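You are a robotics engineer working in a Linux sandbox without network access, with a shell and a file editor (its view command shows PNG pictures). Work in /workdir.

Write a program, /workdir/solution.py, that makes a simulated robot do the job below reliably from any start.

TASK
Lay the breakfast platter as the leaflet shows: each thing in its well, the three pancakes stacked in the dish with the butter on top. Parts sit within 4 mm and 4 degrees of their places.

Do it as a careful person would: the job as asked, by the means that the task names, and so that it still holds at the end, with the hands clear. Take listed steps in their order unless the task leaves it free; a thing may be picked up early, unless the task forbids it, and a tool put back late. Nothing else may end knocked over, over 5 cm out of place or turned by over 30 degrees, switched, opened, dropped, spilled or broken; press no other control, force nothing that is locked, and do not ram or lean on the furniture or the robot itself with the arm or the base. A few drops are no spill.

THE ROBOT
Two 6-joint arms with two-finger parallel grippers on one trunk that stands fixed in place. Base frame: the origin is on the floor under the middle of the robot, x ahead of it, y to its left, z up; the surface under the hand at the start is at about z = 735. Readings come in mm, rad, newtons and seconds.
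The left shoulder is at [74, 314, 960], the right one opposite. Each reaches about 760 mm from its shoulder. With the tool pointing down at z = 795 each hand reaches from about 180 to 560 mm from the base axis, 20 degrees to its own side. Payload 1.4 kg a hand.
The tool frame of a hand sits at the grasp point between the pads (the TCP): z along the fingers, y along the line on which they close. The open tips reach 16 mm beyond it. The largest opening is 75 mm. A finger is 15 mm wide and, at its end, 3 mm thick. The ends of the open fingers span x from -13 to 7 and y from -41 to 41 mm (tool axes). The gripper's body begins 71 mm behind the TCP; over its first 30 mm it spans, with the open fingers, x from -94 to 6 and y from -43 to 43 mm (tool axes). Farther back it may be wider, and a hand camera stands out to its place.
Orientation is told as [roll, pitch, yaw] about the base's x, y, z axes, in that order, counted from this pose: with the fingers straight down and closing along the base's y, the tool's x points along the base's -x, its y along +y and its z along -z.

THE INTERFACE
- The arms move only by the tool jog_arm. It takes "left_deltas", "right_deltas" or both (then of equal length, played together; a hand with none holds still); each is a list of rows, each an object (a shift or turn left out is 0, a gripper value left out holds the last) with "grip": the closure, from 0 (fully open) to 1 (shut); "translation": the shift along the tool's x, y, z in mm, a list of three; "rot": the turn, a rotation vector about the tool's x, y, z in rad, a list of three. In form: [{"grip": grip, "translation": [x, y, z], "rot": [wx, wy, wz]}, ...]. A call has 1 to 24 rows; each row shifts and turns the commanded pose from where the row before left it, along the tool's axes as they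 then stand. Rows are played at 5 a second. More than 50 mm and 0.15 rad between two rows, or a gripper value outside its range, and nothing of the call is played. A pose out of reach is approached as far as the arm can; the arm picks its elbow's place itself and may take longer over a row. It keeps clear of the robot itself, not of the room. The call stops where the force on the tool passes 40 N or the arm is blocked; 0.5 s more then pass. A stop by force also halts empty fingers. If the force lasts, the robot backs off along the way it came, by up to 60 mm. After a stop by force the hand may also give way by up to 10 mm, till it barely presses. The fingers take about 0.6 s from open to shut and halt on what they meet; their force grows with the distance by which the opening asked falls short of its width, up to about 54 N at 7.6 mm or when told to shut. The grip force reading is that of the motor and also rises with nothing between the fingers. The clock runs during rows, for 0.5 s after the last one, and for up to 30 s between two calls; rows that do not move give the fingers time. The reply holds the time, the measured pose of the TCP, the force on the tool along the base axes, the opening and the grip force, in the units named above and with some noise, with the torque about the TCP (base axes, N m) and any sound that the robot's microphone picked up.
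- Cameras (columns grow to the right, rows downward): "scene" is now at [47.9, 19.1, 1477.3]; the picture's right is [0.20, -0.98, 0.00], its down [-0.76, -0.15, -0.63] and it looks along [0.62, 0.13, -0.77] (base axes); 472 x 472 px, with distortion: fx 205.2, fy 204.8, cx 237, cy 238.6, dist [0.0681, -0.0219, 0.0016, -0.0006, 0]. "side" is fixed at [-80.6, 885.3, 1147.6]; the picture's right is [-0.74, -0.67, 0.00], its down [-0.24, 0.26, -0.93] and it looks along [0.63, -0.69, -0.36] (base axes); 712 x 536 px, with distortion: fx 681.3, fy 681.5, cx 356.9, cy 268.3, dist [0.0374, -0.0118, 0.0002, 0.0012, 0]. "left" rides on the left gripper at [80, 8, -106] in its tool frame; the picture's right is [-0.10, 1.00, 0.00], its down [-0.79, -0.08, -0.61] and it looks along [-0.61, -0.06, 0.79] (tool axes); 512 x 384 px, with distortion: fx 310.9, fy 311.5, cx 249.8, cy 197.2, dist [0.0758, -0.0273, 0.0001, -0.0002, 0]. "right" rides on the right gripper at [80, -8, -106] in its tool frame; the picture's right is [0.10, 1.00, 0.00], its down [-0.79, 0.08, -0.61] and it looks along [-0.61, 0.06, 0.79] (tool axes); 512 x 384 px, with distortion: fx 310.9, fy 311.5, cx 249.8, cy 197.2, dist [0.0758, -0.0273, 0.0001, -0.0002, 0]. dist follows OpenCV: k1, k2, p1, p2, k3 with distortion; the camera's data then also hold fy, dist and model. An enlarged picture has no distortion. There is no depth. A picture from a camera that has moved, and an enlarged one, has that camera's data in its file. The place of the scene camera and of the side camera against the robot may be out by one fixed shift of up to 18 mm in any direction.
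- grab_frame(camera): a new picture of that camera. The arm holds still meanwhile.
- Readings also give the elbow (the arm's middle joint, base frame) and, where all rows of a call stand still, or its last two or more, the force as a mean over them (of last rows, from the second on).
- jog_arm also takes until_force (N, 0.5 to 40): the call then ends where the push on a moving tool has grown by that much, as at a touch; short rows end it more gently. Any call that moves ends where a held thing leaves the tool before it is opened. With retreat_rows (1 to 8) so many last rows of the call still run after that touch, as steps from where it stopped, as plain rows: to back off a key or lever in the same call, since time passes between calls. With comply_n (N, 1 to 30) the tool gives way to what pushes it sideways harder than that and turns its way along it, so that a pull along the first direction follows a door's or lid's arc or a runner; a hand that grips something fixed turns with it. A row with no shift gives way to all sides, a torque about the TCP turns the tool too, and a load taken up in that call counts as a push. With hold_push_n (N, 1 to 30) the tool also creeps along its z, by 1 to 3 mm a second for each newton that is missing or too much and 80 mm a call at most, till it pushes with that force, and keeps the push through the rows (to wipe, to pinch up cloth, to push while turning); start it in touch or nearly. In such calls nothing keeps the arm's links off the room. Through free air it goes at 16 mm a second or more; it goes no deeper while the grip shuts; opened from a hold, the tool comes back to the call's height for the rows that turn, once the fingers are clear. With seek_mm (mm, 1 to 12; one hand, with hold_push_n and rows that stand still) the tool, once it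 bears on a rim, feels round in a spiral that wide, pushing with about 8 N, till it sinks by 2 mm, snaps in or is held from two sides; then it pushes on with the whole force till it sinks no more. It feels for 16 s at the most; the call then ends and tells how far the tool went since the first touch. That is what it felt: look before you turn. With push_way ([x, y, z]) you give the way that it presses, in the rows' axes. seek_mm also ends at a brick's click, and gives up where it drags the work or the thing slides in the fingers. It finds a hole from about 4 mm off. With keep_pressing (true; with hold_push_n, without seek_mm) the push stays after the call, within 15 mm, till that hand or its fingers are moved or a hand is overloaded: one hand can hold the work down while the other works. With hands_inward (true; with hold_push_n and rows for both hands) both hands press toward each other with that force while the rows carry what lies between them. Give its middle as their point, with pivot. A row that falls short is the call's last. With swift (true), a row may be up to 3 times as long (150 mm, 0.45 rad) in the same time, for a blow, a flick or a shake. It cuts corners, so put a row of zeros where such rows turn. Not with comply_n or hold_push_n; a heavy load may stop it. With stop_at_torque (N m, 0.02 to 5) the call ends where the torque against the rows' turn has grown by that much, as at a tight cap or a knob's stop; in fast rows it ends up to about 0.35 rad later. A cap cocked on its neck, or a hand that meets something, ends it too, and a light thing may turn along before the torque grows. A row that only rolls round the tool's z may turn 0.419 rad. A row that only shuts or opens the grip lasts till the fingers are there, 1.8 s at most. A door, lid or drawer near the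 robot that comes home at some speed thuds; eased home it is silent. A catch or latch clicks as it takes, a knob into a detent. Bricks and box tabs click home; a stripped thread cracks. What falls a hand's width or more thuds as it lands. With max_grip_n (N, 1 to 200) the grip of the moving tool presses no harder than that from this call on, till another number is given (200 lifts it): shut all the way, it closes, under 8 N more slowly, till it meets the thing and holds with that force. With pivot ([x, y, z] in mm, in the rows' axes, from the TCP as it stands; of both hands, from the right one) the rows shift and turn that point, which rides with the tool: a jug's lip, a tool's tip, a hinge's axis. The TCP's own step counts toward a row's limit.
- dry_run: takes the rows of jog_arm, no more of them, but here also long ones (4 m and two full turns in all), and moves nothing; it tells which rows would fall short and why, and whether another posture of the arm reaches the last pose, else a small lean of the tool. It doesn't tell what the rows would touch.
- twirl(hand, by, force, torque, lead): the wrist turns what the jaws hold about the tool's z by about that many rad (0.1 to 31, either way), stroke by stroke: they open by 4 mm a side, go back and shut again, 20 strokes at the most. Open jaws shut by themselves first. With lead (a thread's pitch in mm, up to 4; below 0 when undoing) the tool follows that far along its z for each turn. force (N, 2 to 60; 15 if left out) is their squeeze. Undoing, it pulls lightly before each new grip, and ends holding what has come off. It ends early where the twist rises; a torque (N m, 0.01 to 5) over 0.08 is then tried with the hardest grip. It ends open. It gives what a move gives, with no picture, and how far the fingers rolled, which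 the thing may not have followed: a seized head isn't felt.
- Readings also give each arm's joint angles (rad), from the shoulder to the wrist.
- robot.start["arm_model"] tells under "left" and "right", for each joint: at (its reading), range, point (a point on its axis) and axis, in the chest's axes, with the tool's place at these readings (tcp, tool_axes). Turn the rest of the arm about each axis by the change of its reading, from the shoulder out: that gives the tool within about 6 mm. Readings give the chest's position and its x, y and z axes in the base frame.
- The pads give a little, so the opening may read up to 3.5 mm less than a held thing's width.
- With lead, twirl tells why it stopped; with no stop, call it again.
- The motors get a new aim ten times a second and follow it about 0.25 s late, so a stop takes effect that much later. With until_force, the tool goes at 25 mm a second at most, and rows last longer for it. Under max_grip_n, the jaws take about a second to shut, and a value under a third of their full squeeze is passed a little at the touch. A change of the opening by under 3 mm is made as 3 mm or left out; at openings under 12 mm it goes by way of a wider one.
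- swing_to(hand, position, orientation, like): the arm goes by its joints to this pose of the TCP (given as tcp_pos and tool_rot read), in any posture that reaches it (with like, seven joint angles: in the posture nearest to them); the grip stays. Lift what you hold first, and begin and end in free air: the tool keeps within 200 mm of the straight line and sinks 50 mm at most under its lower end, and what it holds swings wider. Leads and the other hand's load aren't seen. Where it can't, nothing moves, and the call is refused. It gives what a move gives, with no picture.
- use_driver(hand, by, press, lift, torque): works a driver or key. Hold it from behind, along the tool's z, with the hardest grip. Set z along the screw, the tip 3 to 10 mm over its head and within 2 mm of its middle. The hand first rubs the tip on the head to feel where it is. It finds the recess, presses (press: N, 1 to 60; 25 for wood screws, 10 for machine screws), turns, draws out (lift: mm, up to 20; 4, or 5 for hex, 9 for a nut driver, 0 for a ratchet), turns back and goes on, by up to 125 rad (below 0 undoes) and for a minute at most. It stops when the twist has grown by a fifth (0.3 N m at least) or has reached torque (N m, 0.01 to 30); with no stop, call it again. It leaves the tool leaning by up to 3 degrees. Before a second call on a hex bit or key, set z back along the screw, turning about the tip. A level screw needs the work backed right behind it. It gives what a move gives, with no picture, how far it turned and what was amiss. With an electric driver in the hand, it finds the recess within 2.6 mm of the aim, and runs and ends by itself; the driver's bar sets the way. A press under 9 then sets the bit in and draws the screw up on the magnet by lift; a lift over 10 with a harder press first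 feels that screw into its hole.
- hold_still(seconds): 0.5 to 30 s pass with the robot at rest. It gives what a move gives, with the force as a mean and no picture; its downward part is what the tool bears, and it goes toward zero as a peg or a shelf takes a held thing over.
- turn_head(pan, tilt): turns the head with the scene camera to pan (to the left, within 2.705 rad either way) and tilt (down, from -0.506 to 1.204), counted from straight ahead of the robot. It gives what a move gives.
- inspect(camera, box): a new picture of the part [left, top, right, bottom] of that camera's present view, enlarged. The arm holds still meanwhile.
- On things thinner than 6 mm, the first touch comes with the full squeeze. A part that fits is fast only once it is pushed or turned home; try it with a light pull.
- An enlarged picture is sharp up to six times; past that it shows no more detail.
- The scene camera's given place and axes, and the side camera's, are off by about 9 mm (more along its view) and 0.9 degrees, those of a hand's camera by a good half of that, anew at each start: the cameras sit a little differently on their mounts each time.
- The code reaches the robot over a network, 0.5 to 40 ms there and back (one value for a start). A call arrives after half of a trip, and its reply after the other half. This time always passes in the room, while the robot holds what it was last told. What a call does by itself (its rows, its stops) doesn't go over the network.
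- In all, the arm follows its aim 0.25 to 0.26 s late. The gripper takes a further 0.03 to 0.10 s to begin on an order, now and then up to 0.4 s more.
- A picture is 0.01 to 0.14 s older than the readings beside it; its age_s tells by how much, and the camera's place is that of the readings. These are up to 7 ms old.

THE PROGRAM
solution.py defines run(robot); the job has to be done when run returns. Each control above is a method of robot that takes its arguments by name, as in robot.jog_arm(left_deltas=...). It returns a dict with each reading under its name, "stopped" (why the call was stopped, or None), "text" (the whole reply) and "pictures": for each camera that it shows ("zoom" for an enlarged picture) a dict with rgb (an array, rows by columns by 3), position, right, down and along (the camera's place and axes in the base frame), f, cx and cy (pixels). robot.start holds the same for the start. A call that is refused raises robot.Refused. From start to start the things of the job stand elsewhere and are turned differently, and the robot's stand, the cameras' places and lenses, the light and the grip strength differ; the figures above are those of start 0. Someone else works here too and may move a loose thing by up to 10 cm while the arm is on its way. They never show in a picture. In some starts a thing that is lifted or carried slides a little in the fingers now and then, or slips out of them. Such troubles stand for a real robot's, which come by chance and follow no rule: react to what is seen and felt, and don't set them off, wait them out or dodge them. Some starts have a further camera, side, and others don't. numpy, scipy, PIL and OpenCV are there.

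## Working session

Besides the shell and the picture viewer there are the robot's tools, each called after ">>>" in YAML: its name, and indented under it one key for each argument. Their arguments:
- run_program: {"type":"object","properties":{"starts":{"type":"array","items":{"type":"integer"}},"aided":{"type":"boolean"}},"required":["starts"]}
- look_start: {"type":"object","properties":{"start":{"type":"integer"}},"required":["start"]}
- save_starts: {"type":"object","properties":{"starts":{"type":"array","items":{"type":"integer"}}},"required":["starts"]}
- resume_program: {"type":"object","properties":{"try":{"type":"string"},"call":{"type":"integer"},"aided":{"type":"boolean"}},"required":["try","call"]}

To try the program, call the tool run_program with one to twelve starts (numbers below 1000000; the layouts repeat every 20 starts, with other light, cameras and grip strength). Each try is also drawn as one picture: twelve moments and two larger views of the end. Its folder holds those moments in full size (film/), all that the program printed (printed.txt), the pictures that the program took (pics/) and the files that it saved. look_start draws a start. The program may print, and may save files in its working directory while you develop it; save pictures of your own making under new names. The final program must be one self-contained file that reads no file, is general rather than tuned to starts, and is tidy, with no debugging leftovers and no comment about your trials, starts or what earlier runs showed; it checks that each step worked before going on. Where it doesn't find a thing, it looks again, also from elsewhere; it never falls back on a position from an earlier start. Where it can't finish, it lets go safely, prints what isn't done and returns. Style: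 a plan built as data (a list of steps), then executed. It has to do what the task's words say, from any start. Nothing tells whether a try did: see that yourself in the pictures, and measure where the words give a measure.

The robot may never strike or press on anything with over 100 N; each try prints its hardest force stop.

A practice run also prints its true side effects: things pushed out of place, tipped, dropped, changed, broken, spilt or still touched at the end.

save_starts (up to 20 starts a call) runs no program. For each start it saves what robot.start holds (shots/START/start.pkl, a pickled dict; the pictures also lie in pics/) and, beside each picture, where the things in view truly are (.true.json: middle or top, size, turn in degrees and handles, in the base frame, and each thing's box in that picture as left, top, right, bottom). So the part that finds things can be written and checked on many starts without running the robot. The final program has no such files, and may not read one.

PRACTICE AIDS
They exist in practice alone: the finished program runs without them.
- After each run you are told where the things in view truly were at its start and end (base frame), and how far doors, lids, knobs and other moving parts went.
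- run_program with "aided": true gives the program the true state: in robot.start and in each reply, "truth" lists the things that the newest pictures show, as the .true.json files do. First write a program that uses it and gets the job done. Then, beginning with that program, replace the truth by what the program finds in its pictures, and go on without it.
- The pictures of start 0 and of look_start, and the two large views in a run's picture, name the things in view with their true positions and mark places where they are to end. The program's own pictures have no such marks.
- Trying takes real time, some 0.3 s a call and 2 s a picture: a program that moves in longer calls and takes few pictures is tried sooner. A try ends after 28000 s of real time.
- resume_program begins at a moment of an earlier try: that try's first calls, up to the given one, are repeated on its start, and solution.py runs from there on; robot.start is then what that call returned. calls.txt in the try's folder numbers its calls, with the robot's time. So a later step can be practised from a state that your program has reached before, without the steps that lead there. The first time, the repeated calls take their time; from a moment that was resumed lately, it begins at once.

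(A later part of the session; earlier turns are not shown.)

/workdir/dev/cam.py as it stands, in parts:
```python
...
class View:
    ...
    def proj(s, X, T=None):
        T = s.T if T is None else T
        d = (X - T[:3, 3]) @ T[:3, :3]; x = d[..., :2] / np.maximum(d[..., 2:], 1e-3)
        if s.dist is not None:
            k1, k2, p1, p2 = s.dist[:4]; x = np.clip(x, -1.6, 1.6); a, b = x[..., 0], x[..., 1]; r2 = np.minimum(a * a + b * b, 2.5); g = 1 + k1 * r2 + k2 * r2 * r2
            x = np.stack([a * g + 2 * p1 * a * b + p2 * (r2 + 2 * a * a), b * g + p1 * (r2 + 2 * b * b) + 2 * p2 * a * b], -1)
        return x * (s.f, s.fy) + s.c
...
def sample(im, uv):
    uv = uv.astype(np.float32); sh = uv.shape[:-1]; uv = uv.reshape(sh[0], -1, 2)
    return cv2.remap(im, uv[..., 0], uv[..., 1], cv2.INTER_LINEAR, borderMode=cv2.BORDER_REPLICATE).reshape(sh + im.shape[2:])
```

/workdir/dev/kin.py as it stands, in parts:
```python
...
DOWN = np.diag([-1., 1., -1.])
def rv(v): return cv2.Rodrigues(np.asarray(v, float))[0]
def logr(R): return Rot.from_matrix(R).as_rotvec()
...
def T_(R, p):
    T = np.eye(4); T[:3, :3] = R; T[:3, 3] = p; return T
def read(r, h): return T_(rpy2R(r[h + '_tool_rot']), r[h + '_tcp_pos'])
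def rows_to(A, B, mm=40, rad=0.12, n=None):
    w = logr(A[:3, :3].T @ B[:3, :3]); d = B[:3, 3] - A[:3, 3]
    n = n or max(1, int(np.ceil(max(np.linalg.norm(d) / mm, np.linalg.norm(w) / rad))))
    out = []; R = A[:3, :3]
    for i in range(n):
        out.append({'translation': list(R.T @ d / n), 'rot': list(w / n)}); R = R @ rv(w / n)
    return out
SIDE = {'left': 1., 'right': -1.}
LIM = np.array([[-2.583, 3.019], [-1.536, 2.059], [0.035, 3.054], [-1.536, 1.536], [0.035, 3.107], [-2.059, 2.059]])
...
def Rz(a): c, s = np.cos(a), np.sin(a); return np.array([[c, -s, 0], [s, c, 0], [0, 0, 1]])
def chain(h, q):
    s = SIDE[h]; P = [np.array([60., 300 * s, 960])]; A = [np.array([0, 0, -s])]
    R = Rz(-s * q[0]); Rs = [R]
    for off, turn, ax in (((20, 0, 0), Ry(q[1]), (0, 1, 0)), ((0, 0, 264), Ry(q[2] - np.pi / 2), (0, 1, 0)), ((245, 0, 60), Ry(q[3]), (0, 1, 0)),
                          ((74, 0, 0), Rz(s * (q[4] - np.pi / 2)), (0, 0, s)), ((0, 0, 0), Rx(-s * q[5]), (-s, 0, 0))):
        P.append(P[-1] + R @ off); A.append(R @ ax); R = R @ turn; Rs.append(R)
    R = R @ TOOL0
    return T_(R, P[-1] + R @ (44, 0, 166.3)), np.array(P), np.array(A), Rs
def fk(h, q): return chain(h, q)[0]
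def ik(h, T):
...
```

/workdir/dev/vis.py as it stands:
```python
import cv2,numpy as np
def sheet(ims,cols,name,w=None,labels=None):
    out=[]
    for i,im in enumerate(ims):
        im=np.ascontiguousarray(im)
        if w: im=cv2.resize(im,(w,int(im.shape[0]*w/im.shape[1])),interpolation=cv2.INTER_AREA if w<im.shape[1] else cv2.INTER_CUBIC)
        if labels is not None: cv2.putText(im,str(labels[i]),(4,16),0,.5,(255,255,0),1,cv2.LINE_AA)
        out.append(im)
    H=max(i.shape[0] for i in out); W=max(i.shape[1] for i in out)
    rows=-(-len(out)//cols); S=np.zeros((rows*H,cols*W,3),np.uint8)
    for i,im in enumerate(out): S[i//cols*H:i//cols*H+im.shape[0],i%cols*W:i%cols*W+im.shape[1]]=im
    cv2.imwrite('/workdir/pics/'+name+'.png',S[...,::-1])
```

View /workdir/pics/a.png

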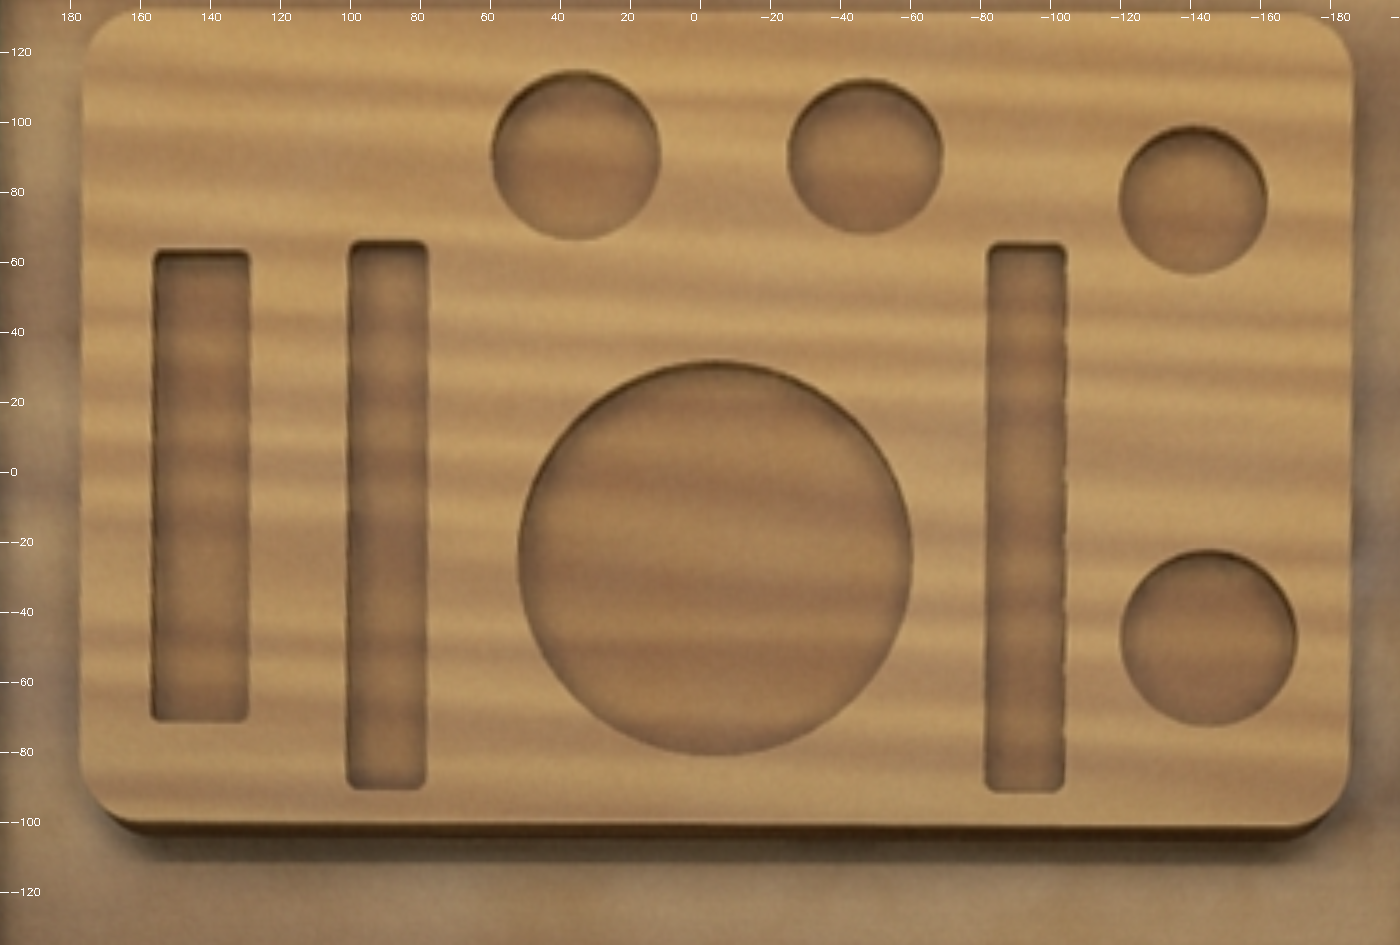

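```bash
cd /workdir/dev; cat > plat.py <<'E'
import pickle,sys
from vis import *
from cam import *
from scipy.optimize import least_squares
np.set_printoptions(precision=2,suppress=True,linewidth=170)
G0=np.array([-40,0,56, 74,40,24, 74,-42,22, 62,-135,21, -62,-140,25, -20,146,67.5,14, -28,93,78,11.5, -28,-88,78,11.5])
def model(G):
    P=[];N=[];I=[]
    for i in range(5):
        x,y,r=G[3*i:3*i+3]; n=60 if i==0 else 28; a=np.arange(n)*2*np.pi/n; d=np.stack([np.cos(a),np.sin(a)],1)
        P.append((x,y)+r*d);N.append(d);I+=[i]*n
    for i in range(4):
        x,y,a,b=G[15+4*i:19+4*i] if i<3 else (0,0,115,180)
        e=4 if i<3 else 22
        for s in(-1,1):
            t=np.linspace(-1,1,18); P.append(np.stack([x+t*(a-e),y+s*b+0*t],1));N.append(np.tile([0,s],(18,1)));I+=[5+i]*18
            m=5 if i<3 else 30
            t=np.linspace(-1,1,m); P.append(np.stack([x+s*a+0*t,y+t*(b-e)],1));N.append(np.tile([s,0],(m,1)));I+=[5+i]*m
    P=np.vstack(P);N=np.vstack(N);I=np.array(I); N[I==8]*=-1
    return np.c_[P,0*I+750],np.c_[N,0*I],I
def move(T,x,piv): 
    R=rv(x[3:6]); return T_(R,piv-R@piv+x[:3])@T
def prep(v):
    g=v.rgb.astype(np.float32)+4; v.g=cv2.GaussianBlur(np.log(g[...,0]+g[...,1]),(0,0),.7)
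    wood=((g[...,0]>g[...,2]*1.35)&(g[...,0]>g[...,1]*1.08)).astype(np.uint8)
    v.ok=cv2.erode(cv2.morphologyEx(wood,cv2.MORPH_CLOSE,np.ones((5,5))),np.ones((7,7))).astype(np.float32)
def frame(v,P,N):
    u=v.proj(P); t=v.proj(P+np.cross(N,[0,0,1.]))-u; n=np.stack([t[:,1],-t[:,0]],1); n/=np.linalg.norm(n,axis=1,keepdims=True)
    return u,n*np.sign(((v.proj(P+N)-u)*n).sum(1))[:,None]
def match(v,P,N,rad):
    u,n=frame(v,P,N); s=np.arange(-rad-1,rad+1.01,.5)
    pr=sample(v.g,u[:,None]+s[None,:,None]*n[:,None]); d=pr[:,2:]-pr[:,:-2]; s=s[1:-1]
    k=np.clip((d*np.exp(-.5*(s/rad/1.2)**2)).argmax(1),1,len(s)-2); i=np.arange(len(u)); a,b,c=d[i,k-1],d[i,k],d[i,k+1]
    off=s[k]+.5*np.clip(.5*(a-c)/np.minimum(a-2*b+c,-1e-6),-1,1); m=u+off[:,None]*n
    ok=(m>3).all(1)&(m<(v.w-4,v.h-4)).all(1)&(b>.02)&(sample(v.ok,m[:,None])[:,0]>.5)
    return m,n,ok*np.minimum(b/.06,1)
def coarse(v,P,N):
    gx=cv2.Sobel(v.g,-1,1,0)/8*v.ok;gy=cv2.Sobel(v.g,-1,0,1)/8*v.ok
    mag=np.hypot(gx,gy); k=np.minimum(mag,.05)/(mag+1e-6)*(mag>.012); gx=cv2.GaussianBlur(gx*k,(0,0),2);gy=cv2.GaussianBlur(gy*k,(0,0),2)
    best=(-1,)
    for a in np.radians(np.arange(-8,8.1,1.5)):
        v.T=v.T0@T_(Rz(a),[0,0,0]); u,n=frame(v,P,N); R=50
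        u=np.round(u).astype(int); ok=(u>=0).all(1)&(u<(v.w,v.h)).all(1)
        ax=np.zeros_like(gx);ay=ax.copy(); ax[u[ok,1],u[ok,0]]=n[ok,0]; ay[u[ok,1],u[ok,0]]=n[ok,1]
        sc=cv2.matchTemplate(np.pad(gx,R),ax,cv2.TM_CCORR)+cv2.matchTemplate(np.pad(gy,R),ay,cv2.TM_CCORR)
        _,m,_,loc=cv2.minMaxLoc(sc)
        if m>best[0]: best=(m,a,np.array(loc)-R)
    _,a,d=best; v.T=v.T0@T_(Rz(a)@rv([d[1]/v.f*.85,-d[0]/v.f*.85,0]),[0,0,0])
def track(v,P,N,rads=(10,8,6,4,3,2,2)):
    for rad in rads:
        m,n,w=match(v,P,N,rad); T=v.T
        f=lambda x:np.r_[((v.proj(P,move(T,x,T[:3,3]))-m)*n).sum(1)*w,(T[:3,3]+x[:3]-v.T0[:3,3])/100]
        r=least_squares(f,np.zeros(6),loss='cauchy',f_scale=rad/6,x_scale=[1,1,1,.003,.003,.003],max_nfev=10); v.T=move(T,r.x,T[:3,3])
    v.m,v.n,v.wt=m,n,w; v.res=r.fun[:-3]; v.J=r.jac
def load(run,c,yaw=0,G=G0):
    L=pickle.load(open(f'../runs/{run}/log.pkl','rb')); V=[]
    P,N,I=model(G); P=P@Rz(yaw).T+(c[0],c[1],0); N=N@Rz(yaw).T
    for i,l in enumerate(L):
        if l['name']=='grab_frame' and l['k']['camera']!='scene':
            h=l['k']['camera']; v=View(l['pics'][h]); v.hand=h; v.r=L[i-1]['r']; v.C=L[i-1]['C'][h]; prep(v); coarse(v,P,N); track(v,P,N); V.append(v)
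    Z=[View(l['pics']['zoom']) for l in L if l['name']=='inspect'][:3]
    for v in Z: v.hand='scene'; prep(v); coarse(v,P,N); track(v,P,N)
    return V,Z
if __name__=='__main__':
    c=np.array([365,25,0]); V,Z=load('004_start14',c); G=G0.copy()
    for it in range(4):
        H=np.zeros((27,27));b=np.zeros(27)
        P,N,I=model(G); P=P+c
        for v in V+Z:
            track(v,P,N,(2,2)); v.good=((np.abs(v.res)<.5)&(v.wt>0)).sum()/max((v.wt>0).sum(),1)
            if v.good<.75: continue
            w=v.wt/np.sqrt(1+(v.res/.3)**2); f=lambda G,x:((v.proj(model(G)[0]+c,move(v.T,x,v.T[:3,3]))-v.m)*v.n).sum(1)*w
            r=f(G,np.zeros(6)); Jg=np.stack([(f(G+e*.01,np.zeros(6))-r)/.01 for e in np.eye(27)],1); Jx=np.stack([(f(G,e*1e-5)-r)/1e-5 for e in np.eye(6)],1)
            Q=np.linalg.qr(Jx)[0]; Jg-=Q@(Q.T@Jg); r-=Q@(Q.T@r); H+=Jg.T@Jg;b+=Jg.T@r
        G=G-np.linalg.solve(H+1e-3*np.eye(27),b); print(G)
    for v in V[::4]+Z: print(v.hand,round(v.good,2),(v.wt>0).sum(),np.median(np.abs(v.res[v.wt>0])).round(2),(v.T[:3,3]-v.T0[:3,3]),np.degrees(logr(v.T0[:3,:3].T@v.T[:3,:3])))
    print([round(float(v.good),2) for v in V])
    pickle.dump([dict(hand=v.hand,T=v.T,T0=v.T0,r=v.r,C=v.C,good=v.good,J=v.J) for v in V],open('poses14.pkl','wb'))
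E
time python3 plat.py
```

```text
/workdir/dev/plat.py:28: RuntimeWarning: invalid value encountered in divide
  u=v.proj(P); t=v.proj(P+np.cross(N,[0,0,1.]))-u; n=np.stack([t[:,1],-t[:,0]],1); n/=np.linalg.norm(n,axis=1,keepdims=True)
Traceback (most recent call last):
  File "/workdir/dev/plat.py", line 65, in <module>
    c=np.array([365,25,0]); V,Z=load('004_start14',c); G=G0.copy()
                                ~~~~^^^^^^^^^^^^^^^^^
  File "/workdir/dev/plat.py", line 60, in load
    h=l['k']['camera']; v=View(l['pics'][h]); v.hand=h; v.r=L[i-1]['r']; v.C=L[i-1]['C'][h]; prep(v); coarse(v,P,N); track(v,P,N); V.append(v)
                                                                                                                     ~~~~~^^^^^^^
  File "/workdir/dev/plat.py", line 53, in track
    r=least_squares(f,np.zeros(6),loss='cauchy',f_scale=rad/6,x_scale=[1,1,1,.003,.003,.003],max_nfev=10); v.T=move(T,r.x,T[:3,3])
ValueError: Residuals are not finite in the initial point.

real	0m1.466s
user	0m1.375s
sys	0m0.207s
```

```bash
cd /workdir/dev; sed -i 's/n\/=np.linalg.norm(n,axis=1,keepdims=True)/n\/=np.linalg.norm(n,axis=1,keepdims=True)+1e-9/' plat.py; time python3 plat.py
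```

```text
[ -39.95   -0.06   56.01   73.98   39.89   24.03   73.93  -42.04   22.01   61.96 -134.94   21.    -61.95 -139.93   25.05  -19.89  145.87   66.99   13.9   -27.96   92.9
   77.84   11.42  -27.99  -87.99   77.85   11.41]
[ -39.94   -0.08   56.01   73.97   39.86   24.03   73.92  -42.06   22.02   61.95 -134.93   21.    -61.93 -139.92   25.06  -19.88  145.83   66.91   13.88  -27.94   92.87
   77.81   11.41  -27.99  -87.99   77.81   11.39]
[ -39.94   -0.09   56.01   73.97   39.85   24.03   73.91  -42.06   22.02   61.94 -134.92   21.    -61.92 -139.92   25.06  -19.88  145.82   66.89   13.87  -27.94   92.86
   77.8    11.4   -27.98  -87.99   77.81   11.39]
[ -39.94   -0.09   56.01   73.97   39.85   24.03   73.91  -42.06   22.02   61.94 -134.92   21.    -61.92 -139.92   25.06  -19.87  145.82   66.88   13.87  -27.93   92.86
   77.79   11.4   -27.98  -87.99   77.8    11.39]
left 0.96 256 0.16 [-2.07  0.52  2.05] [-2.28  0.88 -0.57]
left 0.99 282 0.09 [-4.35  1.65  8.01] [ 1.89 -0.   -1.6 ]
left 0.96 310 0.11 [-3.72  0.11  5.85] [-0.31  2.13  0.21]
left 0.97 193 0.12 [-5.43  7.75  6.3 ] [ 1.73  0.06 -1.32]
left 0.95 222 0.14 [ 0.05 10.05  7.  ] [ 0.72  0.04 -2.9 ]
left 0.97 366 0.15 [-3.33  4.72  9.24] [ 1.15  1.2  -1.58]
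left 1.0 210 0.09 [-0.5   0.8   8.29] [-0.25  2.62 -0.63]
left 0.99 332 0.1 [-2.76 -0.22  9.77] [ 0.94  1.83 -0.94]
right 0.99 328 0.09 [ 3.89 -4.49  7.17] [ 2.19  1.31 -1.11]
right 0.99 350 0.07 [-4.92 -4.75  1.04] [ 1.21 -0.23 -1.81]
right 1.0 333 0.08 [-0.63 -1.93  6.46] [ 0.95 -0.05 -2.04]
right 1.0 255 0.08 [-0.5   2.09  4.94] [-0.33 -0.65 -1.81]
right 1.0 293 0.09 [ 8.73 -5.    6.72] [ 1.82  1.42 -0.16]
right 0.99 227 0.08 [ 5.89 -9.28  3.12] [ 2.2   1.47 -0.14]
right 1.0 227 0.08 [-1.71 -0.99 -0.86] [-0.39 -0.29 -2.47]
scene 1.0 406 0.08 [-10.12   1.43  -5.01] [-0.2  -0.23 -0.19]
scene 1.0 261 0.06 [-10.63   1.33  -5.85] [-0.13 -0.25 -0.2 ]
scene 1.0 237 0.09 [-10.47   0.03  -4.62] [-0.19 -0.34 -0.16]
[0.96, 0.97, 0.99, 0.98, 0.99, 0.98, 0.98, 0.98, 0.96, 0.99, 0.99, 1.0, 0.97, 0.98, 0.97, 0.98, 0.95, 0.97, 0.96, 0.97, 0.97, 0.97, 0.97, 0.96, 1.0, 0.99, 0.98, 0.99, 0.99, 1.0, 1.0, 1.0, 0.99, 1.0, 0.99, 1.0, 0.99, 0.99, 0.99, 1.0, 1.0, 0.99, 0.85, 0.99, 1.0, 0.99, 1.0, 1.0, 1.0, 1.0, 0.99, 0.98, 0.99, 0.99, 0.82, 0.99, 1.0, 1.0, 1.0, 1.0]
real	0m24.209s
user	0m22.440s
sys	0m1.865s
```

```bash
cd /workdir/dev; cat > cal.py <<'E'
import pickle,sys
from cam import *
from scipy.optimize import least_squares
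np.set_printoptions(precision=2,suppress=True,linewidth=190)
D=pickle.load(open(sys.argv[1] if len(sys.argv)>1 else 'poses14.pkl','rb'))
def grav(h,q):
    T,P,A,Rs=chain(h,q)
    com=[(P[1]+P[2])/2,(P[2]+P[3])/2,(P[3]+P[4])/2,P[4]+T[:3,:3]@(0,0,15),P[4]+T[:3,:3]@(10,0,70)]; m=[1.4,1.0,.45,.4,.6]
    tau=np.zeros(6)
    for j in range(1,6):
        for k in range(j-1,5): tau[j]+=np.cross(com[k]-P[j],[0,0,-9.81e-3*m[k]])@A[j]
    return tau
for h in SIDE:
    V=[d for d in D if d['hand']==h and d['good']>.9]
    for d in V:
        d['M']=read(d['r'],h); d['q']=ik(h,d['M'])[0]; d['qc']=ik(h,d['C'])[0]; d['mount']=np.linalg.inv(d['M'])@d['T0']; d['tau']=grav(h,d['q'])
    mt=T_(Rot.from_matrix([d['mount'][:3,:3] for d in V]).mean().as_matrix(),np.mean([d['mount'][:3,3] for d in V],0))
    print(h,mt[:3].round(4).tolist(),np.std([d['mount'][:3,3] for d in V],0))
    def feats(d,names):
        f={'c':np.ones(6),'g':d['tau'],'b':np.tanh((d['qc']-d['q'])/.004),'e':(d['qc']-d['q'])*50,'q':d['q']-[0,.6,1.5,.8,1.57,0],'s':np.tanh(d['tau']/.05)}
        return np.array([f[n] for n in names])
    def res(x,names,plat):
        out=[]
        for d in V:
            dq=(x[12:].reshape(-1,6)*feats(d,names)).sum(0)*np.pi/180
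            Tt=fk(h,d['q']+dq)@T_(rv(x[3:6]*np.pi/180),x[:3]); Tm=d['T']@np.linalg.inv(mt)
            if plat: Tt=T_(rv(x[9:12]*np.pi/180),x[6:9])@Tt
            out.append(np.r_[Tm[:3,3]-Tt[:3,3],3*np.degrees(logr(Tm[:3,:3]@Tt[:3,:3].T))])
        return np.array(out)
    for names,plat in (('c',0),('cg',0),('cgb',0),('cge',0),('cgbs',0),('cgbq',0),('cgbsq',0),('cgbsq',1)):
        r=least_squares(lambda x:np.r_[res(x,names,plat).ravel(),x*.05],np.zeros(12+6*len(names)))
        e=res(r.x,names,plat); print(names,plat,'rms mm',e[:,:3].std(0),'deg',e[:,3:].std(0)/3)
        if names in('cgb','cgbsq'): print(r.x.reshape(-1,6))
E
python3 cal.py
```

```text
left [[-0.0982, -0.7867, -0.6095, 79.2342], [0.9952, -0.0773, -0.0605, 7.8978], [0.0005, -0.6125, 0.7905, -106.3026]] [0.54 0.66 0.26]
c 0 rms mm [1.31 1.36 1.09] deg [0.22 0.22 0.22]
cg 0 rms mm [1.07 1.01 1.12] deg [0.18 0.15 0.2 ]
cgb 0 rms mm [0.82 0.76 1.07] deg [0.18 0.1  0.12]
[[ 0.27 -0.5  -8.89  0.27 -0.39 -0.52]
 [-0.   -0.    0.    0.   -0.   -0.  ]
 [-0.17  0.45 -0.3   0.75  1.46  0.92]
 [-0.    0.02 -0.01  0.81 -0.98 -1.52]
 [-0.23 -0.05 -0.03 -0.09 -0.04 -0.1 ]]
cge 0 rms mm [0.81 0.75 1.05] deg [0.18 0.11 0.13]
cgbs 0 rms mm [0.76 0.71 1.09] deg [0.17 0.09 0.12]
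cgbq 0 rms mm [0.83 0.72 1.07] deg [0.17 0.11 0.13]
cgbsq 0 rms mm [0.76 0.68 1.09] deg [0.17 0.1  0.13]
[[ 0.   -0.44 -9.13  0.24 -0.49 -0.55]
 [-0.   -0.    0.   -0.    0.    0.  ]
 [-0.09  0.44 -0.4   0.71  1.45  0.9 ]
 [-0.   -0.02  0.1   0.41 -3.73  0.51]
 [-0.22 -0.04 -0.01 -0.04 -0.02 -0.12]
 [ 0.    0.44 -0.4   0.17  0.14 -0.08]
 [-0.1   0.29  0.03  0.11 -0.99  0.03]]
cgbsq 1 rms mm [0.23 0.21 0.15] deg [0.06 0.07 0.06]
[[ 0.37  0.02 -9.58  0.27 -0.32 -1.06]
 [ 2.79  3.91 -3.02 -0.08 -1.19 -4.32]
 [-4.04 -0.36  0.48  0.79  1.    1.05]
 [ 0.    0.17 -0.12  0.35  0.88 -0.73]
 [-0.19 -0.08 -0.02 -0.04 -0.06 -0.08]
 [ 0.   -0.36  0.48  0.14  0.06  0.15]
 [ 0.16 -0.78 -0.   -0.01  0.14 -0.  ]]
right [[0.0967, -0.7878, -0.6083, 79.5651], [0.9953, 0.0766, 0.059, -7.9213], [0.0001, -0.6112, 0.7915, -107.0757]] [0.27 0.34 0.16]
c 0 rms mm [1.46 1.77 1.55] deg [0.2  0.22 0.24]
cg 0 rms mm [0.91 1.58 1.13] deg [0.24 0.24 0.24]
cgb 0 rms mm [0.66 1.17 1.1 ] deg [0.21 0.22 0.17]
[[ 5.65  0.75 -5.33 -0.22 -0.02 -1.21]
 [ 0.    0.    0.    0.   -0.   -0.  ]
 [-0.39  2.15 -2.    1.66  1.14 -0.64]
 [-0.   -0.08  0.1   0.73 -1.44  0.82]
 [-0.24 -0.    0.03 -0.08 -0.14 -0.13]]
cge 0 rms mm [0.73 1.17 1.08] deg [0.22 0.22 0.17]
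cgbs 0 rms mm [0.64 1.16 1.11] deg [0.21 0.22 0.17]
cgbq 0 rms mm [0.6  0.76 0.95] deg [0.2  0.18 0.22]
cgbsq 0 rms mm [0.58 0.75 0.95] deg [0.21 0.17 0.22]
[[ 4.51  0.46 -6.84 -0.15 -0.31 -1.07]
 [-0.    0.    0.   -0.    0.    0.  ]
 [ 0.44 -0.65 -0.69  1.43  1.17 -0.72]
 [ 0.    0.32 -0.01  0.45 -6.49 -1.04]
 [-0.2  -0.01 -0.01 -0.08 -0.13 -0.12]
 [ 0.   -0.65 -0.69  0.11  0.06 -0.14]
 [-0.97 -2.42  0.57  0.72 -2.54  0.02]]
cgbsq 1 rms mm [0.26 0.28 0.2 ] deg [0.06 0.06 0.05]
[[ 5.5   0.29 -6.6  -0.2  -0.07 -0.76]
 [ 3.27 -4.81 -5.92 -0.16 -1.13  4.6 ]
 [-4.55 -0.17  0.3   1.64  0.45 -0.54]
 [-0.    0.09 -0.03  0.29  0.12 -0.44]
 [-0.19 -0.07  0.01 -0.08 -0.1  -0.08]
 [-0.   -0.17  0.3   0.08  0.05  0.03]
 [-0.01 -0.33 -0.14 -0.2  -0.12 -0.02]]
```

```bash
cd /workdir/dev; python3 - <<'E'
import re
s=open('cal.py').read()
s=s.replace("""    def feats(d,names):""","""    st=pickle.load(open('../shots/%s/start.pkl'%(sys.argv[2] if len(sys.argv)>2 else 14),'rb'))
    mt=np.linalg.inv(read(st,h))@View(st['pictures'][h]).T; print(mt[:3].round(4).tolist())
    for d in V: d['q']=ik(h,d['T0']@np.linalg.inv(mt))[0]
    def feats(d,names):""")
s=s.replace("(('c',0),('cg',0),('cgb',0),('cge',0),('cgbs',0),('cgbq',0),('cgbsq',0),('cgbsq',1))","(('cb',0),('cgb',0),('cb',1),('ce',1),('cgb',1),('cge',1),('cgbe',1),('cgbs',1),('cgbq',1))").replace("if names in('cgb','cgbsq')","if names in('cgb','cgbe') and plat")
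s=s.replace("Tt=T_(rv(x[9:12]*np.pi/180),x[6:9])@Tt","R=rv(x[9:12]*np.pi/180); piv=np.array([60,300*SIDE[h],920]); Tt=T_(R,x[6:9]+piv-R@piv)@Tt")
open('cal.py','w').write(s)
E
python3 cal.py
```

```text
left [[-0.0982, -0.7867, -0.6095, 79.2342], [0.9952, -0.0773, -0.0605, 7.8978], [0.0005, -0.6125, 0.7905, -106.3026]] [0.54 0.66 0.26]
[[-0.0977, -0.7878, -0.6081, 78.4639], [0.9952, -0.0764, -0.0609, 7.2895], [0.0016, -0.6112, 0.7915, -106.4058]]
cb 0 rms mm [1.04 0.87 1.07] deg [0.21 0.14 0.14]
cgb 0 rms mm [0.9  0.79 1.09] deg [0.16 0.1  0.13]
cb 1 rms mm [0.48 0.41 0.29] deg [0.1  0.1  0.07]
ce 1 rms mm [0.45 0.38 0.3 ] deg [0.1  0.1  0.08]
cgb 1 rms mm [0.41 0.41 0.23] deg [0.06 0.08 0.06]
[[-0.21  0.06 -9.61  0.3  -0.37 -1.06]
 [ 4.45  1.23 -0.94 -0.04 -1.25 -0.18]
 [ 0.19  0.74  0.58  0.61  1.01  1.01]
 [ 0.    0.03 -0.05  0.58  0.99 -1.19]
 [-0.2  -0.09 -0.04 -0.08 -0.07 -0.07]]
cge 1 rms mm [0.38 0.38 0.26] deg [0.06 0.08 0.07]
cgbe 1 rms mm [0.36 0.37 0.25] deg [0.06 0.08 0.06]
[[-0.32  0.04 -9.7   0.31 -0.36 -1.05]
 [ 4.21  1.32 -0.95 -0.05 -1.26 -0.18]
 [ 0.18  0.8   0.36  0.6   1.02  1.02]
 [ 0.    0.03 -0.01  0.53  0.83  0.25]
 [-0.08 -0.08 -0.02 -0.07  0.05  0.1 ]
 [-0.29 -0.   -0.03 -0.01 -0.18 -0.25]]
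cgbs 1 rms mm [0.32 0.32 0.21] deg [0.05 0.06 0.06]
cgbq 1 rms mm [0.39 0.39 0.23] deg [0.06 0.08 0.06]
right [[0.0967, -0.7878, -0.6083, 79.5651], [0.9953, 0.0766, 0.059, -7.9213], [0.0001, -0.6112, 0.7915, -107.0757]] [0.27 0.34 0.16]
[[0.0955, -0.7877, -0.6086, 79.4043], [0.9954, 0.0766, 0.0571, -7.9746], [0.0017, -0.6113, 0.7914, -107.219]]
cb 0 rms mm [0.96 1.28 1.47] deg [0.2  0.16 0.17]
cgb 0 rms mm [0.71 1.1  1.18] deg [0.21 0.2  0.17]
cb 1 rms mm [0.5  0.45 0.38] deg [0.13 0.1  0.07]
ce 1 rms mm [0.56 0.43 0.38] deg [0.13 0.1  0.08]
cgb 1 rms mm [0.34 0.33 0.24] deg [0.06 0.06 0.05]
[[ 5.85  0.21 -6.91 -0.19  0.   -0.74]
 [ 8.76  3.01 -4.15  0.04 -1.27  0.03]
 [ 0.03  0.17  0.31  1.49  0.4  -0.57]
 [ 0.    0.06  0.01  0.73  0.9   0.84]
 [-0.2  -0.09 -0.   -0.07 -0.09 -0.08]]
cge 1 rms mm [0.39 0.33 0.21] deg [0.06 0.06 0.06]
cgbe 1 rms mm [0.33 0.32 0.21] deg [0.06 0.06 0.05]
[[ 5.85  0.2  -6.92 -0.19  0.01 -0.73]
 [ 8.75  3.12 -4.17  0.07 -1.24  0.03]
 [ 0.03  0.15  0.27  1.48  0.44 -0.58]
 [ 0.    0.06  0.02  0.71  0.94  0.69]
 [-0.21  0.03  0.   -0.03 -0.11 -0.12]
 [ 0.02 -0.1  -0.02 -0.06  0.03  0.05]]
cgbs 1 rms mm [0.3  0.3  0.25] deg [0.05 0.04 0.05]
cgbq 1 rms mm [0.33 0.32 0.25] deg [0.06 0.05 0.05]
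```

```bash
cd /workdir/dev; cat > harness.py <<'E'
import pickle, time
LOG = []
class H:
    def __init__(s, robot):
        s.robot = robot; s.C = {h: read(robot.start, h) for h in SIDE}; s.truth = robot.start.get('truth')
        s.pics = dict(robot.start['pictures'])
    def call(s, name, tag=None, **k):
        r = getattr(s.robot, name)(**k)
        LOG.append(dict(name=name, tag=tag, k=k, r={a: b for a, b in r.items() if a not in ('pictures',)}, C={h: s.C[h].copy() for h in s.C}, pics=r.get('pictures')))
        if name == 'grab_frame': s.pics.update(r['pictures'])
        if r['stopped']: print('STOP', r['stopped'])
        return r
    def goq(s, h, q1, extra=3, tag=None, mm=40, rad=.12, **k):
        q0 = ik(h, s.C[h])[0]; n = 1
        while True:
            Ts = [s.C[h]] + [fk(h, q0 + (q1 - q0) * (i + 1) / n) for i in range(n)]
            if all(len(rows_to(a, b, mm, rad)) == 1 for a, b in zip(Ts, Ts[1:])): break
            n += 1
        rows = [rows_to(a, b, n=1)[0] for a, b in zip(Ts, Ts[1:])] + [{}] * extra
        s.C[h] = Ts[-1]
        for i in range(0, len(rows), 24): r = s.call('jog_arm', tag, **{h + '_deltas': rows[i:i + 24]}, **k)
        return r
    def go(s, h, T, **k):
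        q, m = ik(h, T); assert m > 0 and (q > LIM[:, 0]).all() and (q < LIM[:, 1]).all(), (q, m)
        return s.goq(h, q, **k)
    def park(s, h): return s.go(h, T_(Rz(SIDE[h] * .9) @ DOWN, [220, SIDE[h] * 540, 980]))
    def zoom(s, cam, X, size, tag=None):
        p = s.pics[cam]; d = np.array(X) - p['position']; z = d @ p['along']; x = np.array([d @ p['right'], d @ p['down']]) / z
        r2 = x @ x; u = x * (1 + p['dist'][0] * r2 + p['dist'][1] * r2 * r2) * p['f'] + (p['cx'], p['cy']); w = size / 2 / z * p['f']
        Hh, W = p['rgb'].shape[:2]; a = w * W / Hh
        try: s.call('inspect', tag, camera=cam, box=[int(max(u[0] - a, 0)), int(max(u[1] - w, 0)), int(min(u[0] + a, W)), int(min(u[1] + w, Hh))])
        except s.robot.Refused as e: print('refused', tag, e)
    def save(s): pickle.dump(LOG, open('log.pkl', 'wb'))
E
cat > exp3.py <<'E'
def run(robot):
    s = H(robot)
    for h in SIDE: s.park(h)
    for t in s.truth:
        s.zoom('side', t['centre'], max(t['size']) + 45, t['name'])
    h = 'left'
    for g in (0, .25, .5, .75, .9, 1, 0):
        r = s.call('jog_arm', 'grip', left_deltas=[{'grip': g}], right_deltas=[{'grip': g}]); print(g, r['left_opening'], r['right_opening'], r['left_finger_force'], r['time'])
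    for h, pos in (('left', [450, 150, 860]), ('right', [280, -250, 900])):
        s.go(h, T_(DOWN, pos)); q0 = ik(h, s.C[h])[0]
        tri = np.r_[np.arange(0, 20), np.arange(20, -20, -1), np.arange(-20, 1)] / 20
        for t in tri: s.goq(h, q0 + t * np.array([.03, .05, -.045, .04, .04, .04]), extra=0, tag='tri')
        s.park(h)
    for g in (0, .5, 1):
        s.go('left', T_(DOWN, [300, 400, 950])) 
        s.call('jog_arm', 'grip', left_deltas=[{'grip': g}])
        s.zoom('side', [320, 400, 1030], 300, 'gripper')
        s.call('grab_frame', 'fingers', camera='left')
    for yaw in (-.83, .74):
      for g in (0, 1):
        s.go('left', T_(Rz(yaw) @ DOWN, [300, 400, 900]))
        s.call('jog_arm', 'grip', left_deltas=[{'grip': g}])
        s.zoom('side', [300, 400, 980], 260, 'gripper')
    s.save()
E
cat kin.py harness.py exp3.py > ../solution.py
```

```text
(no output)
```

>>> run_program:
  starts: [17]
  aided: true

```text
start 17: the program ran to its end; ended at 168 s after 215 calls; force stops 0; side effects: none; picture: runs/005_start17/film.png
truly, at the start (base frame, mm): breakfast platter middle [446.0, 74.0, 742.0], turned -90.0 degrees; blue pancake dish middle [598.0, 478.0, 756.0], turned -105.0 degrees; mini pancake middle [423.0, 533.0, 754.0], turned -79.0 degrees; mini pancake middle [419.0, 354.0, 755.0], turned 66.0 degrees; mini pancake middle [314.0, 531.0, 754.0], turned 45.0 degrees; butter cube middle [308.0, 347.0, 750.0], turned 9.0 degrees; white egg cup middle [503.0, 348.0, 762.0], turned 175.0 degrees; boiled egg middle [605.0, 244.0, 755.0], turned 34.0 degrees; blue coffee cup middle [591.0, -203.0, 772.0], turned -174.0 degrees; corked syrup cruet middle [604.0, -342.0, 788.0], turned 53.0 degrees; white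 jam pot middle [508.0, -262.0, 763.0], turned 81.0 degrees; jam pot lid middle [418.0, -370.0, 756.0], turned -60.0 degrees; rolled red napkin middle [383.0, -165.0, 759.0], turned -90.0 degrees; dessert fork middle [383.0, -225.0, 751.0], turned -88.0 degrees; egg spoon middle [383.0, -281.0, 751.0], turned -92.0 degrees; green prep board middle [445.0, -253.0, 739.0], turned -90.0 degrees
truly, at the end (base frame, mm): breakfast platter middle [446.0, 74.0, 742.0], turned -90.0 degrees; blue pancake dish middle [598.0, 478.0, 756.0], turned -105.0 degrees; mini pancake middle [423.0, 533.0, 754.0], turned -79.0 degrees; mini pancake middle [419.0, 354.0, 755.0], turned 66.0 degrees; mini pancake middle [314.0, 531.0, 754.0], turned 45.0 degrees; butter cube middle [308.0, 347.0, 750.0], turned 9.0 degrees; white egg cup middle [503.0, 348.0, 762.0], turned 175.0 degrees; boiled egg middle [605.0, 244.0, 755.0], turned 34.0 degrees; blue coffee cup middle [591.0, -203.0, 772.0], turned -174.0 degrees; corked syrup cruet middle [604.0, -342.0, 788.0], turned 53.0 degrees; white jam pot middle [508.0, -262.0, 763.0], turned 81.0 degrees; jam pot lid middle [418.0, -370.0, 756.0], turned -60.0 degrees; rolled red napkin middle [383.0, -165.0, 759.0], turned -90.0 degrees; dessert fork middle [383.0, -225.0, 751.0], turned -88.0 degrees; egg spoon middle [383.0, -281.0, 751.0], turned -92.0 degrees; green prep board middle [441.0, 409.0, 746.0], turned -89.0 degrees
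0 75.0 75.0 0.0 6.9
0.25 56.1 56.1 0.1 7.8
0.5 38.1 38.1 0.1 9.1
0.75 18.9 18.9 0.0 10.1
0.9 8.1 8.1 0.1 11.0
1 0.0 0.0 39.7 11.9
0 74.7 74.7 0.0 13.2
```

```bash
cd /workdir/dev; python3 -c "
import pickle
from vis import *
from cam import *
L=pickle.load(open('../runs/005_start17/log.pkl','rb'))
Z=[(l['tag'],l['pics']['zoom']['rgb']) for l in L if l['name']=='inspect']
print([(i,z[0],z[1].shape) for i,z in enumerate(Z)])
sheet([Z[i][1] for i in (1,2,5,6,7,8,9,10,11,12,13,14)],3,'a',500)
sheet([z[1] for z in Z[-4:]],2,'b')
for h in SIDE:
    T=[l for l in L if l['tag']=='tri' and h+'_deltas' in l['k']]
    qc=np.array([ik(h,l['C'][h])[0] for l in T]); q=np.array([ik(h,read(l['r'],h))[0] for l in T])
    print(h)
    for j in range(6): print(' '.join('%d'%round(x) for x in ((qc-q)[:,j]*1000)))
"
```

```text
[(0, 'breakfast platter', (539, 712, 3)), (1, 'blue pancake dish', (539, 712, 3)), (2, 'mini pancake', (539, 712, 3)), (3, 'mini pancake', (539, 712, 3)), (4, 'mini pancake', (539, 712, 3)), (5, 'butter cube', (539, 712, 3)), (6, 'white egg cup', (539, 712, 3)), (7, 'boiled egg', (539, 712, 3)), (8, 'blue coffee cup', (539, 712, 3)), (9, 'corked syrup cruet', (539, 712, 3)), (10, 'white jam pot', (539, 712, 3)), (11, 'jam pot lid', (539, 712, 3)), (12, 'rolled red napkin', (539, 712, 3)), (13, 'dessert fork', (539, 712, 3)), (14, 'egg spoon', (539, 712, 3)), (15, 'green prep board', (539, 712, 3)), (16, 'gripper', (539, 712, 3)), (17, 'gripper', (539, 712, 3)), (18, 'gripper', (539, 712, 3)), (19, 'gripper', (539, 712, 3)), (20, 'gripper', (539, 712, 3)), (21, 'gripper', (539, 712, 3)), (22, 'gripper', (539, 712, 3))]
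left
-1 2 3 1 3 2 4 5 6 6 8 10 10 10 10 10 11 10 12 11 11 9 8 7 4 4 3 1 0 0 0 -1 -2 -2 -3 -3 -6 -7 -8 -7 -7 -5 -5 -7 -6 -8 -8 -8 -7 -5 -6 -6 -7 -6 -7 -8 -10 -11 -9 -8 -10 -9 -6 -4 -4 -3 -2 0 0 1 2 4 4 4 5 6 7 6 7 8 7
15 17 19 21 24 25 24 26 27 27 29 30 32 23 25 26 25 28 22 20 21 19 17 15 13 10 7 5 3 2 -2 -4 -5 -10 -12 -13 -15 -20 -21 -23 -25 -25 -29 -30 -33 -35 -32 -33 -35 -38 -27 -27 -29 -32 -33 -37 -39 -37 -37 -39 -37 -33 -31 -28 -25 -22 -20 -17 -16 -11 -9 -7 -6 -2 1 3 4 8 10 12 14
-10 -12 -14 -12 -16 -15 -16 -17 -17 -21 -24 -22 -23 -17 -18 -18 -16 -19 -15 -8 -9 -8 -6 -4 -2 0 1 3 5 6 7 10 9 17 18 11 6 13 11 13 11 4 8 8 10 13 13 14 16 20 6 5 7 10 12 16 17 18 24 23 24 17 9 6 1 -1 -4 -6 -1 -6 -7 -9 -9 -13 -15 -17 -16 -20 -22 -21 -14
-13 -11 -8 -7 -2 -2 -1 1 2 3 6 9 11 11 13 16 14 18 14 11 12 10 9 9 6 4 2 0 -2 -2 -4 -6 -5 -12 -13 -13 -15 -15 -14 -16 -14 -11 -14 -15 -14 -16 -16 -19 -21 -24 -13 -10 -12 -15 -16 -20 -22 -20 -25 -21 -23 -18 -13 -10 -7 -5 -3 -1 -2 2 4 6 5 9 10 12 12 14 16 13 8
12 16 18 13 14 16 16 18 18 12 15 14 16 12 14 13 12 14 18 14 16 14 12 11 7 8 6 2 0 -1 -2 -4 -5 -6 -8 -8 -12 -11 -13 -15 -16 -11 -12 -14 -11 -13 -12 -13 -15 -11 -11 -12 -14 -13 -13 -15 -17 -18 -15 -11 -13 -11 -9 -7 -6 -4 -2 0 1 2 6 8 9 10 11 12 14 11 11 14 14
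15 18 18 12 14 12 14 16 19 11 13 11 12 14 15 15 14 13 16 13 12 9 8 8 5 4 1 -1 -3 -5 -5 -7 -9 -8 -9 -4 -9 -10 -12 -14 -10 -12 -15 -17 -14 -16 -13 -13 -13 -8 -9 -11 -13 -9 -10 -12 -14 -12 -14 -13 -13 -11 -8 -8 -7 -4 -2 0 1 3 6 8 9 10 9 8 10 12 15 14 11
right
-6 -5 -4 -3 2 3 0 4 5 5 7 7 5 7 9 10 9 9 10 7 8 7 5 4 2 3 1 0 0 -2 -2 -2 -4 -5 -6 -3 -4 -6 -5 -6 -7 -6 -8 -9 -7 -8 -9 -11 -9 -8 -9 -9 -10 -11 -8 -10 -8 -9 -6 -7 -8 -7 -5 -5 -3 -3 -4 -1 3 4 3 4 4 6 7 9 5 6 8 6 6
-21 -20 -17 -16 -14 -11 -8 -6 -4 -1 1 4 6 8 10 13 15 11 13 12 15 13 10 8 6 4 1 -3 -4 -7 -10 -10 -12 -15 -17 -19 -22 -20 -22 -23 -25 -20 -21 -23 -17 -18 -21 -23 -24 -20 -22 -23 -26 -26 -18 -20 -24 -26 -15 -17 -20 -17 -15 -12 -9 -8 -4 -3 -1 2 2 6 9 11 14 16 12 14 15 13 14
20 19 15 13 11 8 5 3 1 -2 -3 -6 -8 -9 -11 -13 -16 -17 -19 -19 -21 -18 -15 -13 -11 -9 -6 -1 0 2 5 6 8 10 12 14 14 12 14 14 15 17 18 20 15 15 17 19 17 16 18 19 19 20 15 13 15 17 14 15 17 15 12 10 7 7 2 0 -1 -4 -4 -8 -10 -13 -15 -17 -19 -20 -19 -20 -22
-16 -16 -12 -8 -7 -4 -2 -1 1 2 3 6 6 8 10 12 14 9 10 10 11 8 6 4 2 2 -1 -5 -5 -7 -9 -10 -12 -14 -15 -16 -10 -9 -12 -13 -14 -15 -15 -17 -15 -13 -15 -17 -14 -12 -14 -15 -16 -17 -15 -13 -11 -14 -12 -13 -15 -13 -10 -8 -6 -6 -2 -1 1 3 3 7 7 9 11 13 12 11 10 10 12
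10 13 8 9 11 13 8 11 13 8 10 12 7 9 11 13 10 11 13 11 12 10 8 6 4 2 0 -2 -2 -4 -6 -8 -10 -12 -13 -10 -11 -14 -11 -11 -13 -10 -12 -14 -13 -11 -13 -15 -11 -14 -14 -11 -11 -13 -9 -11 -11 -13 -10 -11 -13 -11 -9 -7 -5 -4 -2 0 2 4 4 6 8 10 12 14 9 10 13 9 8
10 12 9 11 13 15 15 15 17 12 15 17 15 17 20 21 19 18 19 15 16 14 12 10 8 6 4 3 3 1 -1 -3 -5 -6 -9 -11 -13 -15 -14 -16 -18 -15 -18 -19 -18 -19 -21 -23 -22 -20 -23 -15 -14 -16 -14 -17 -14 -15 -15 -15 -16 -15 -12 -11 -9 -6 -6 -4 -1 1 2 4 5 8 9 11 13 14 17 15 15
```

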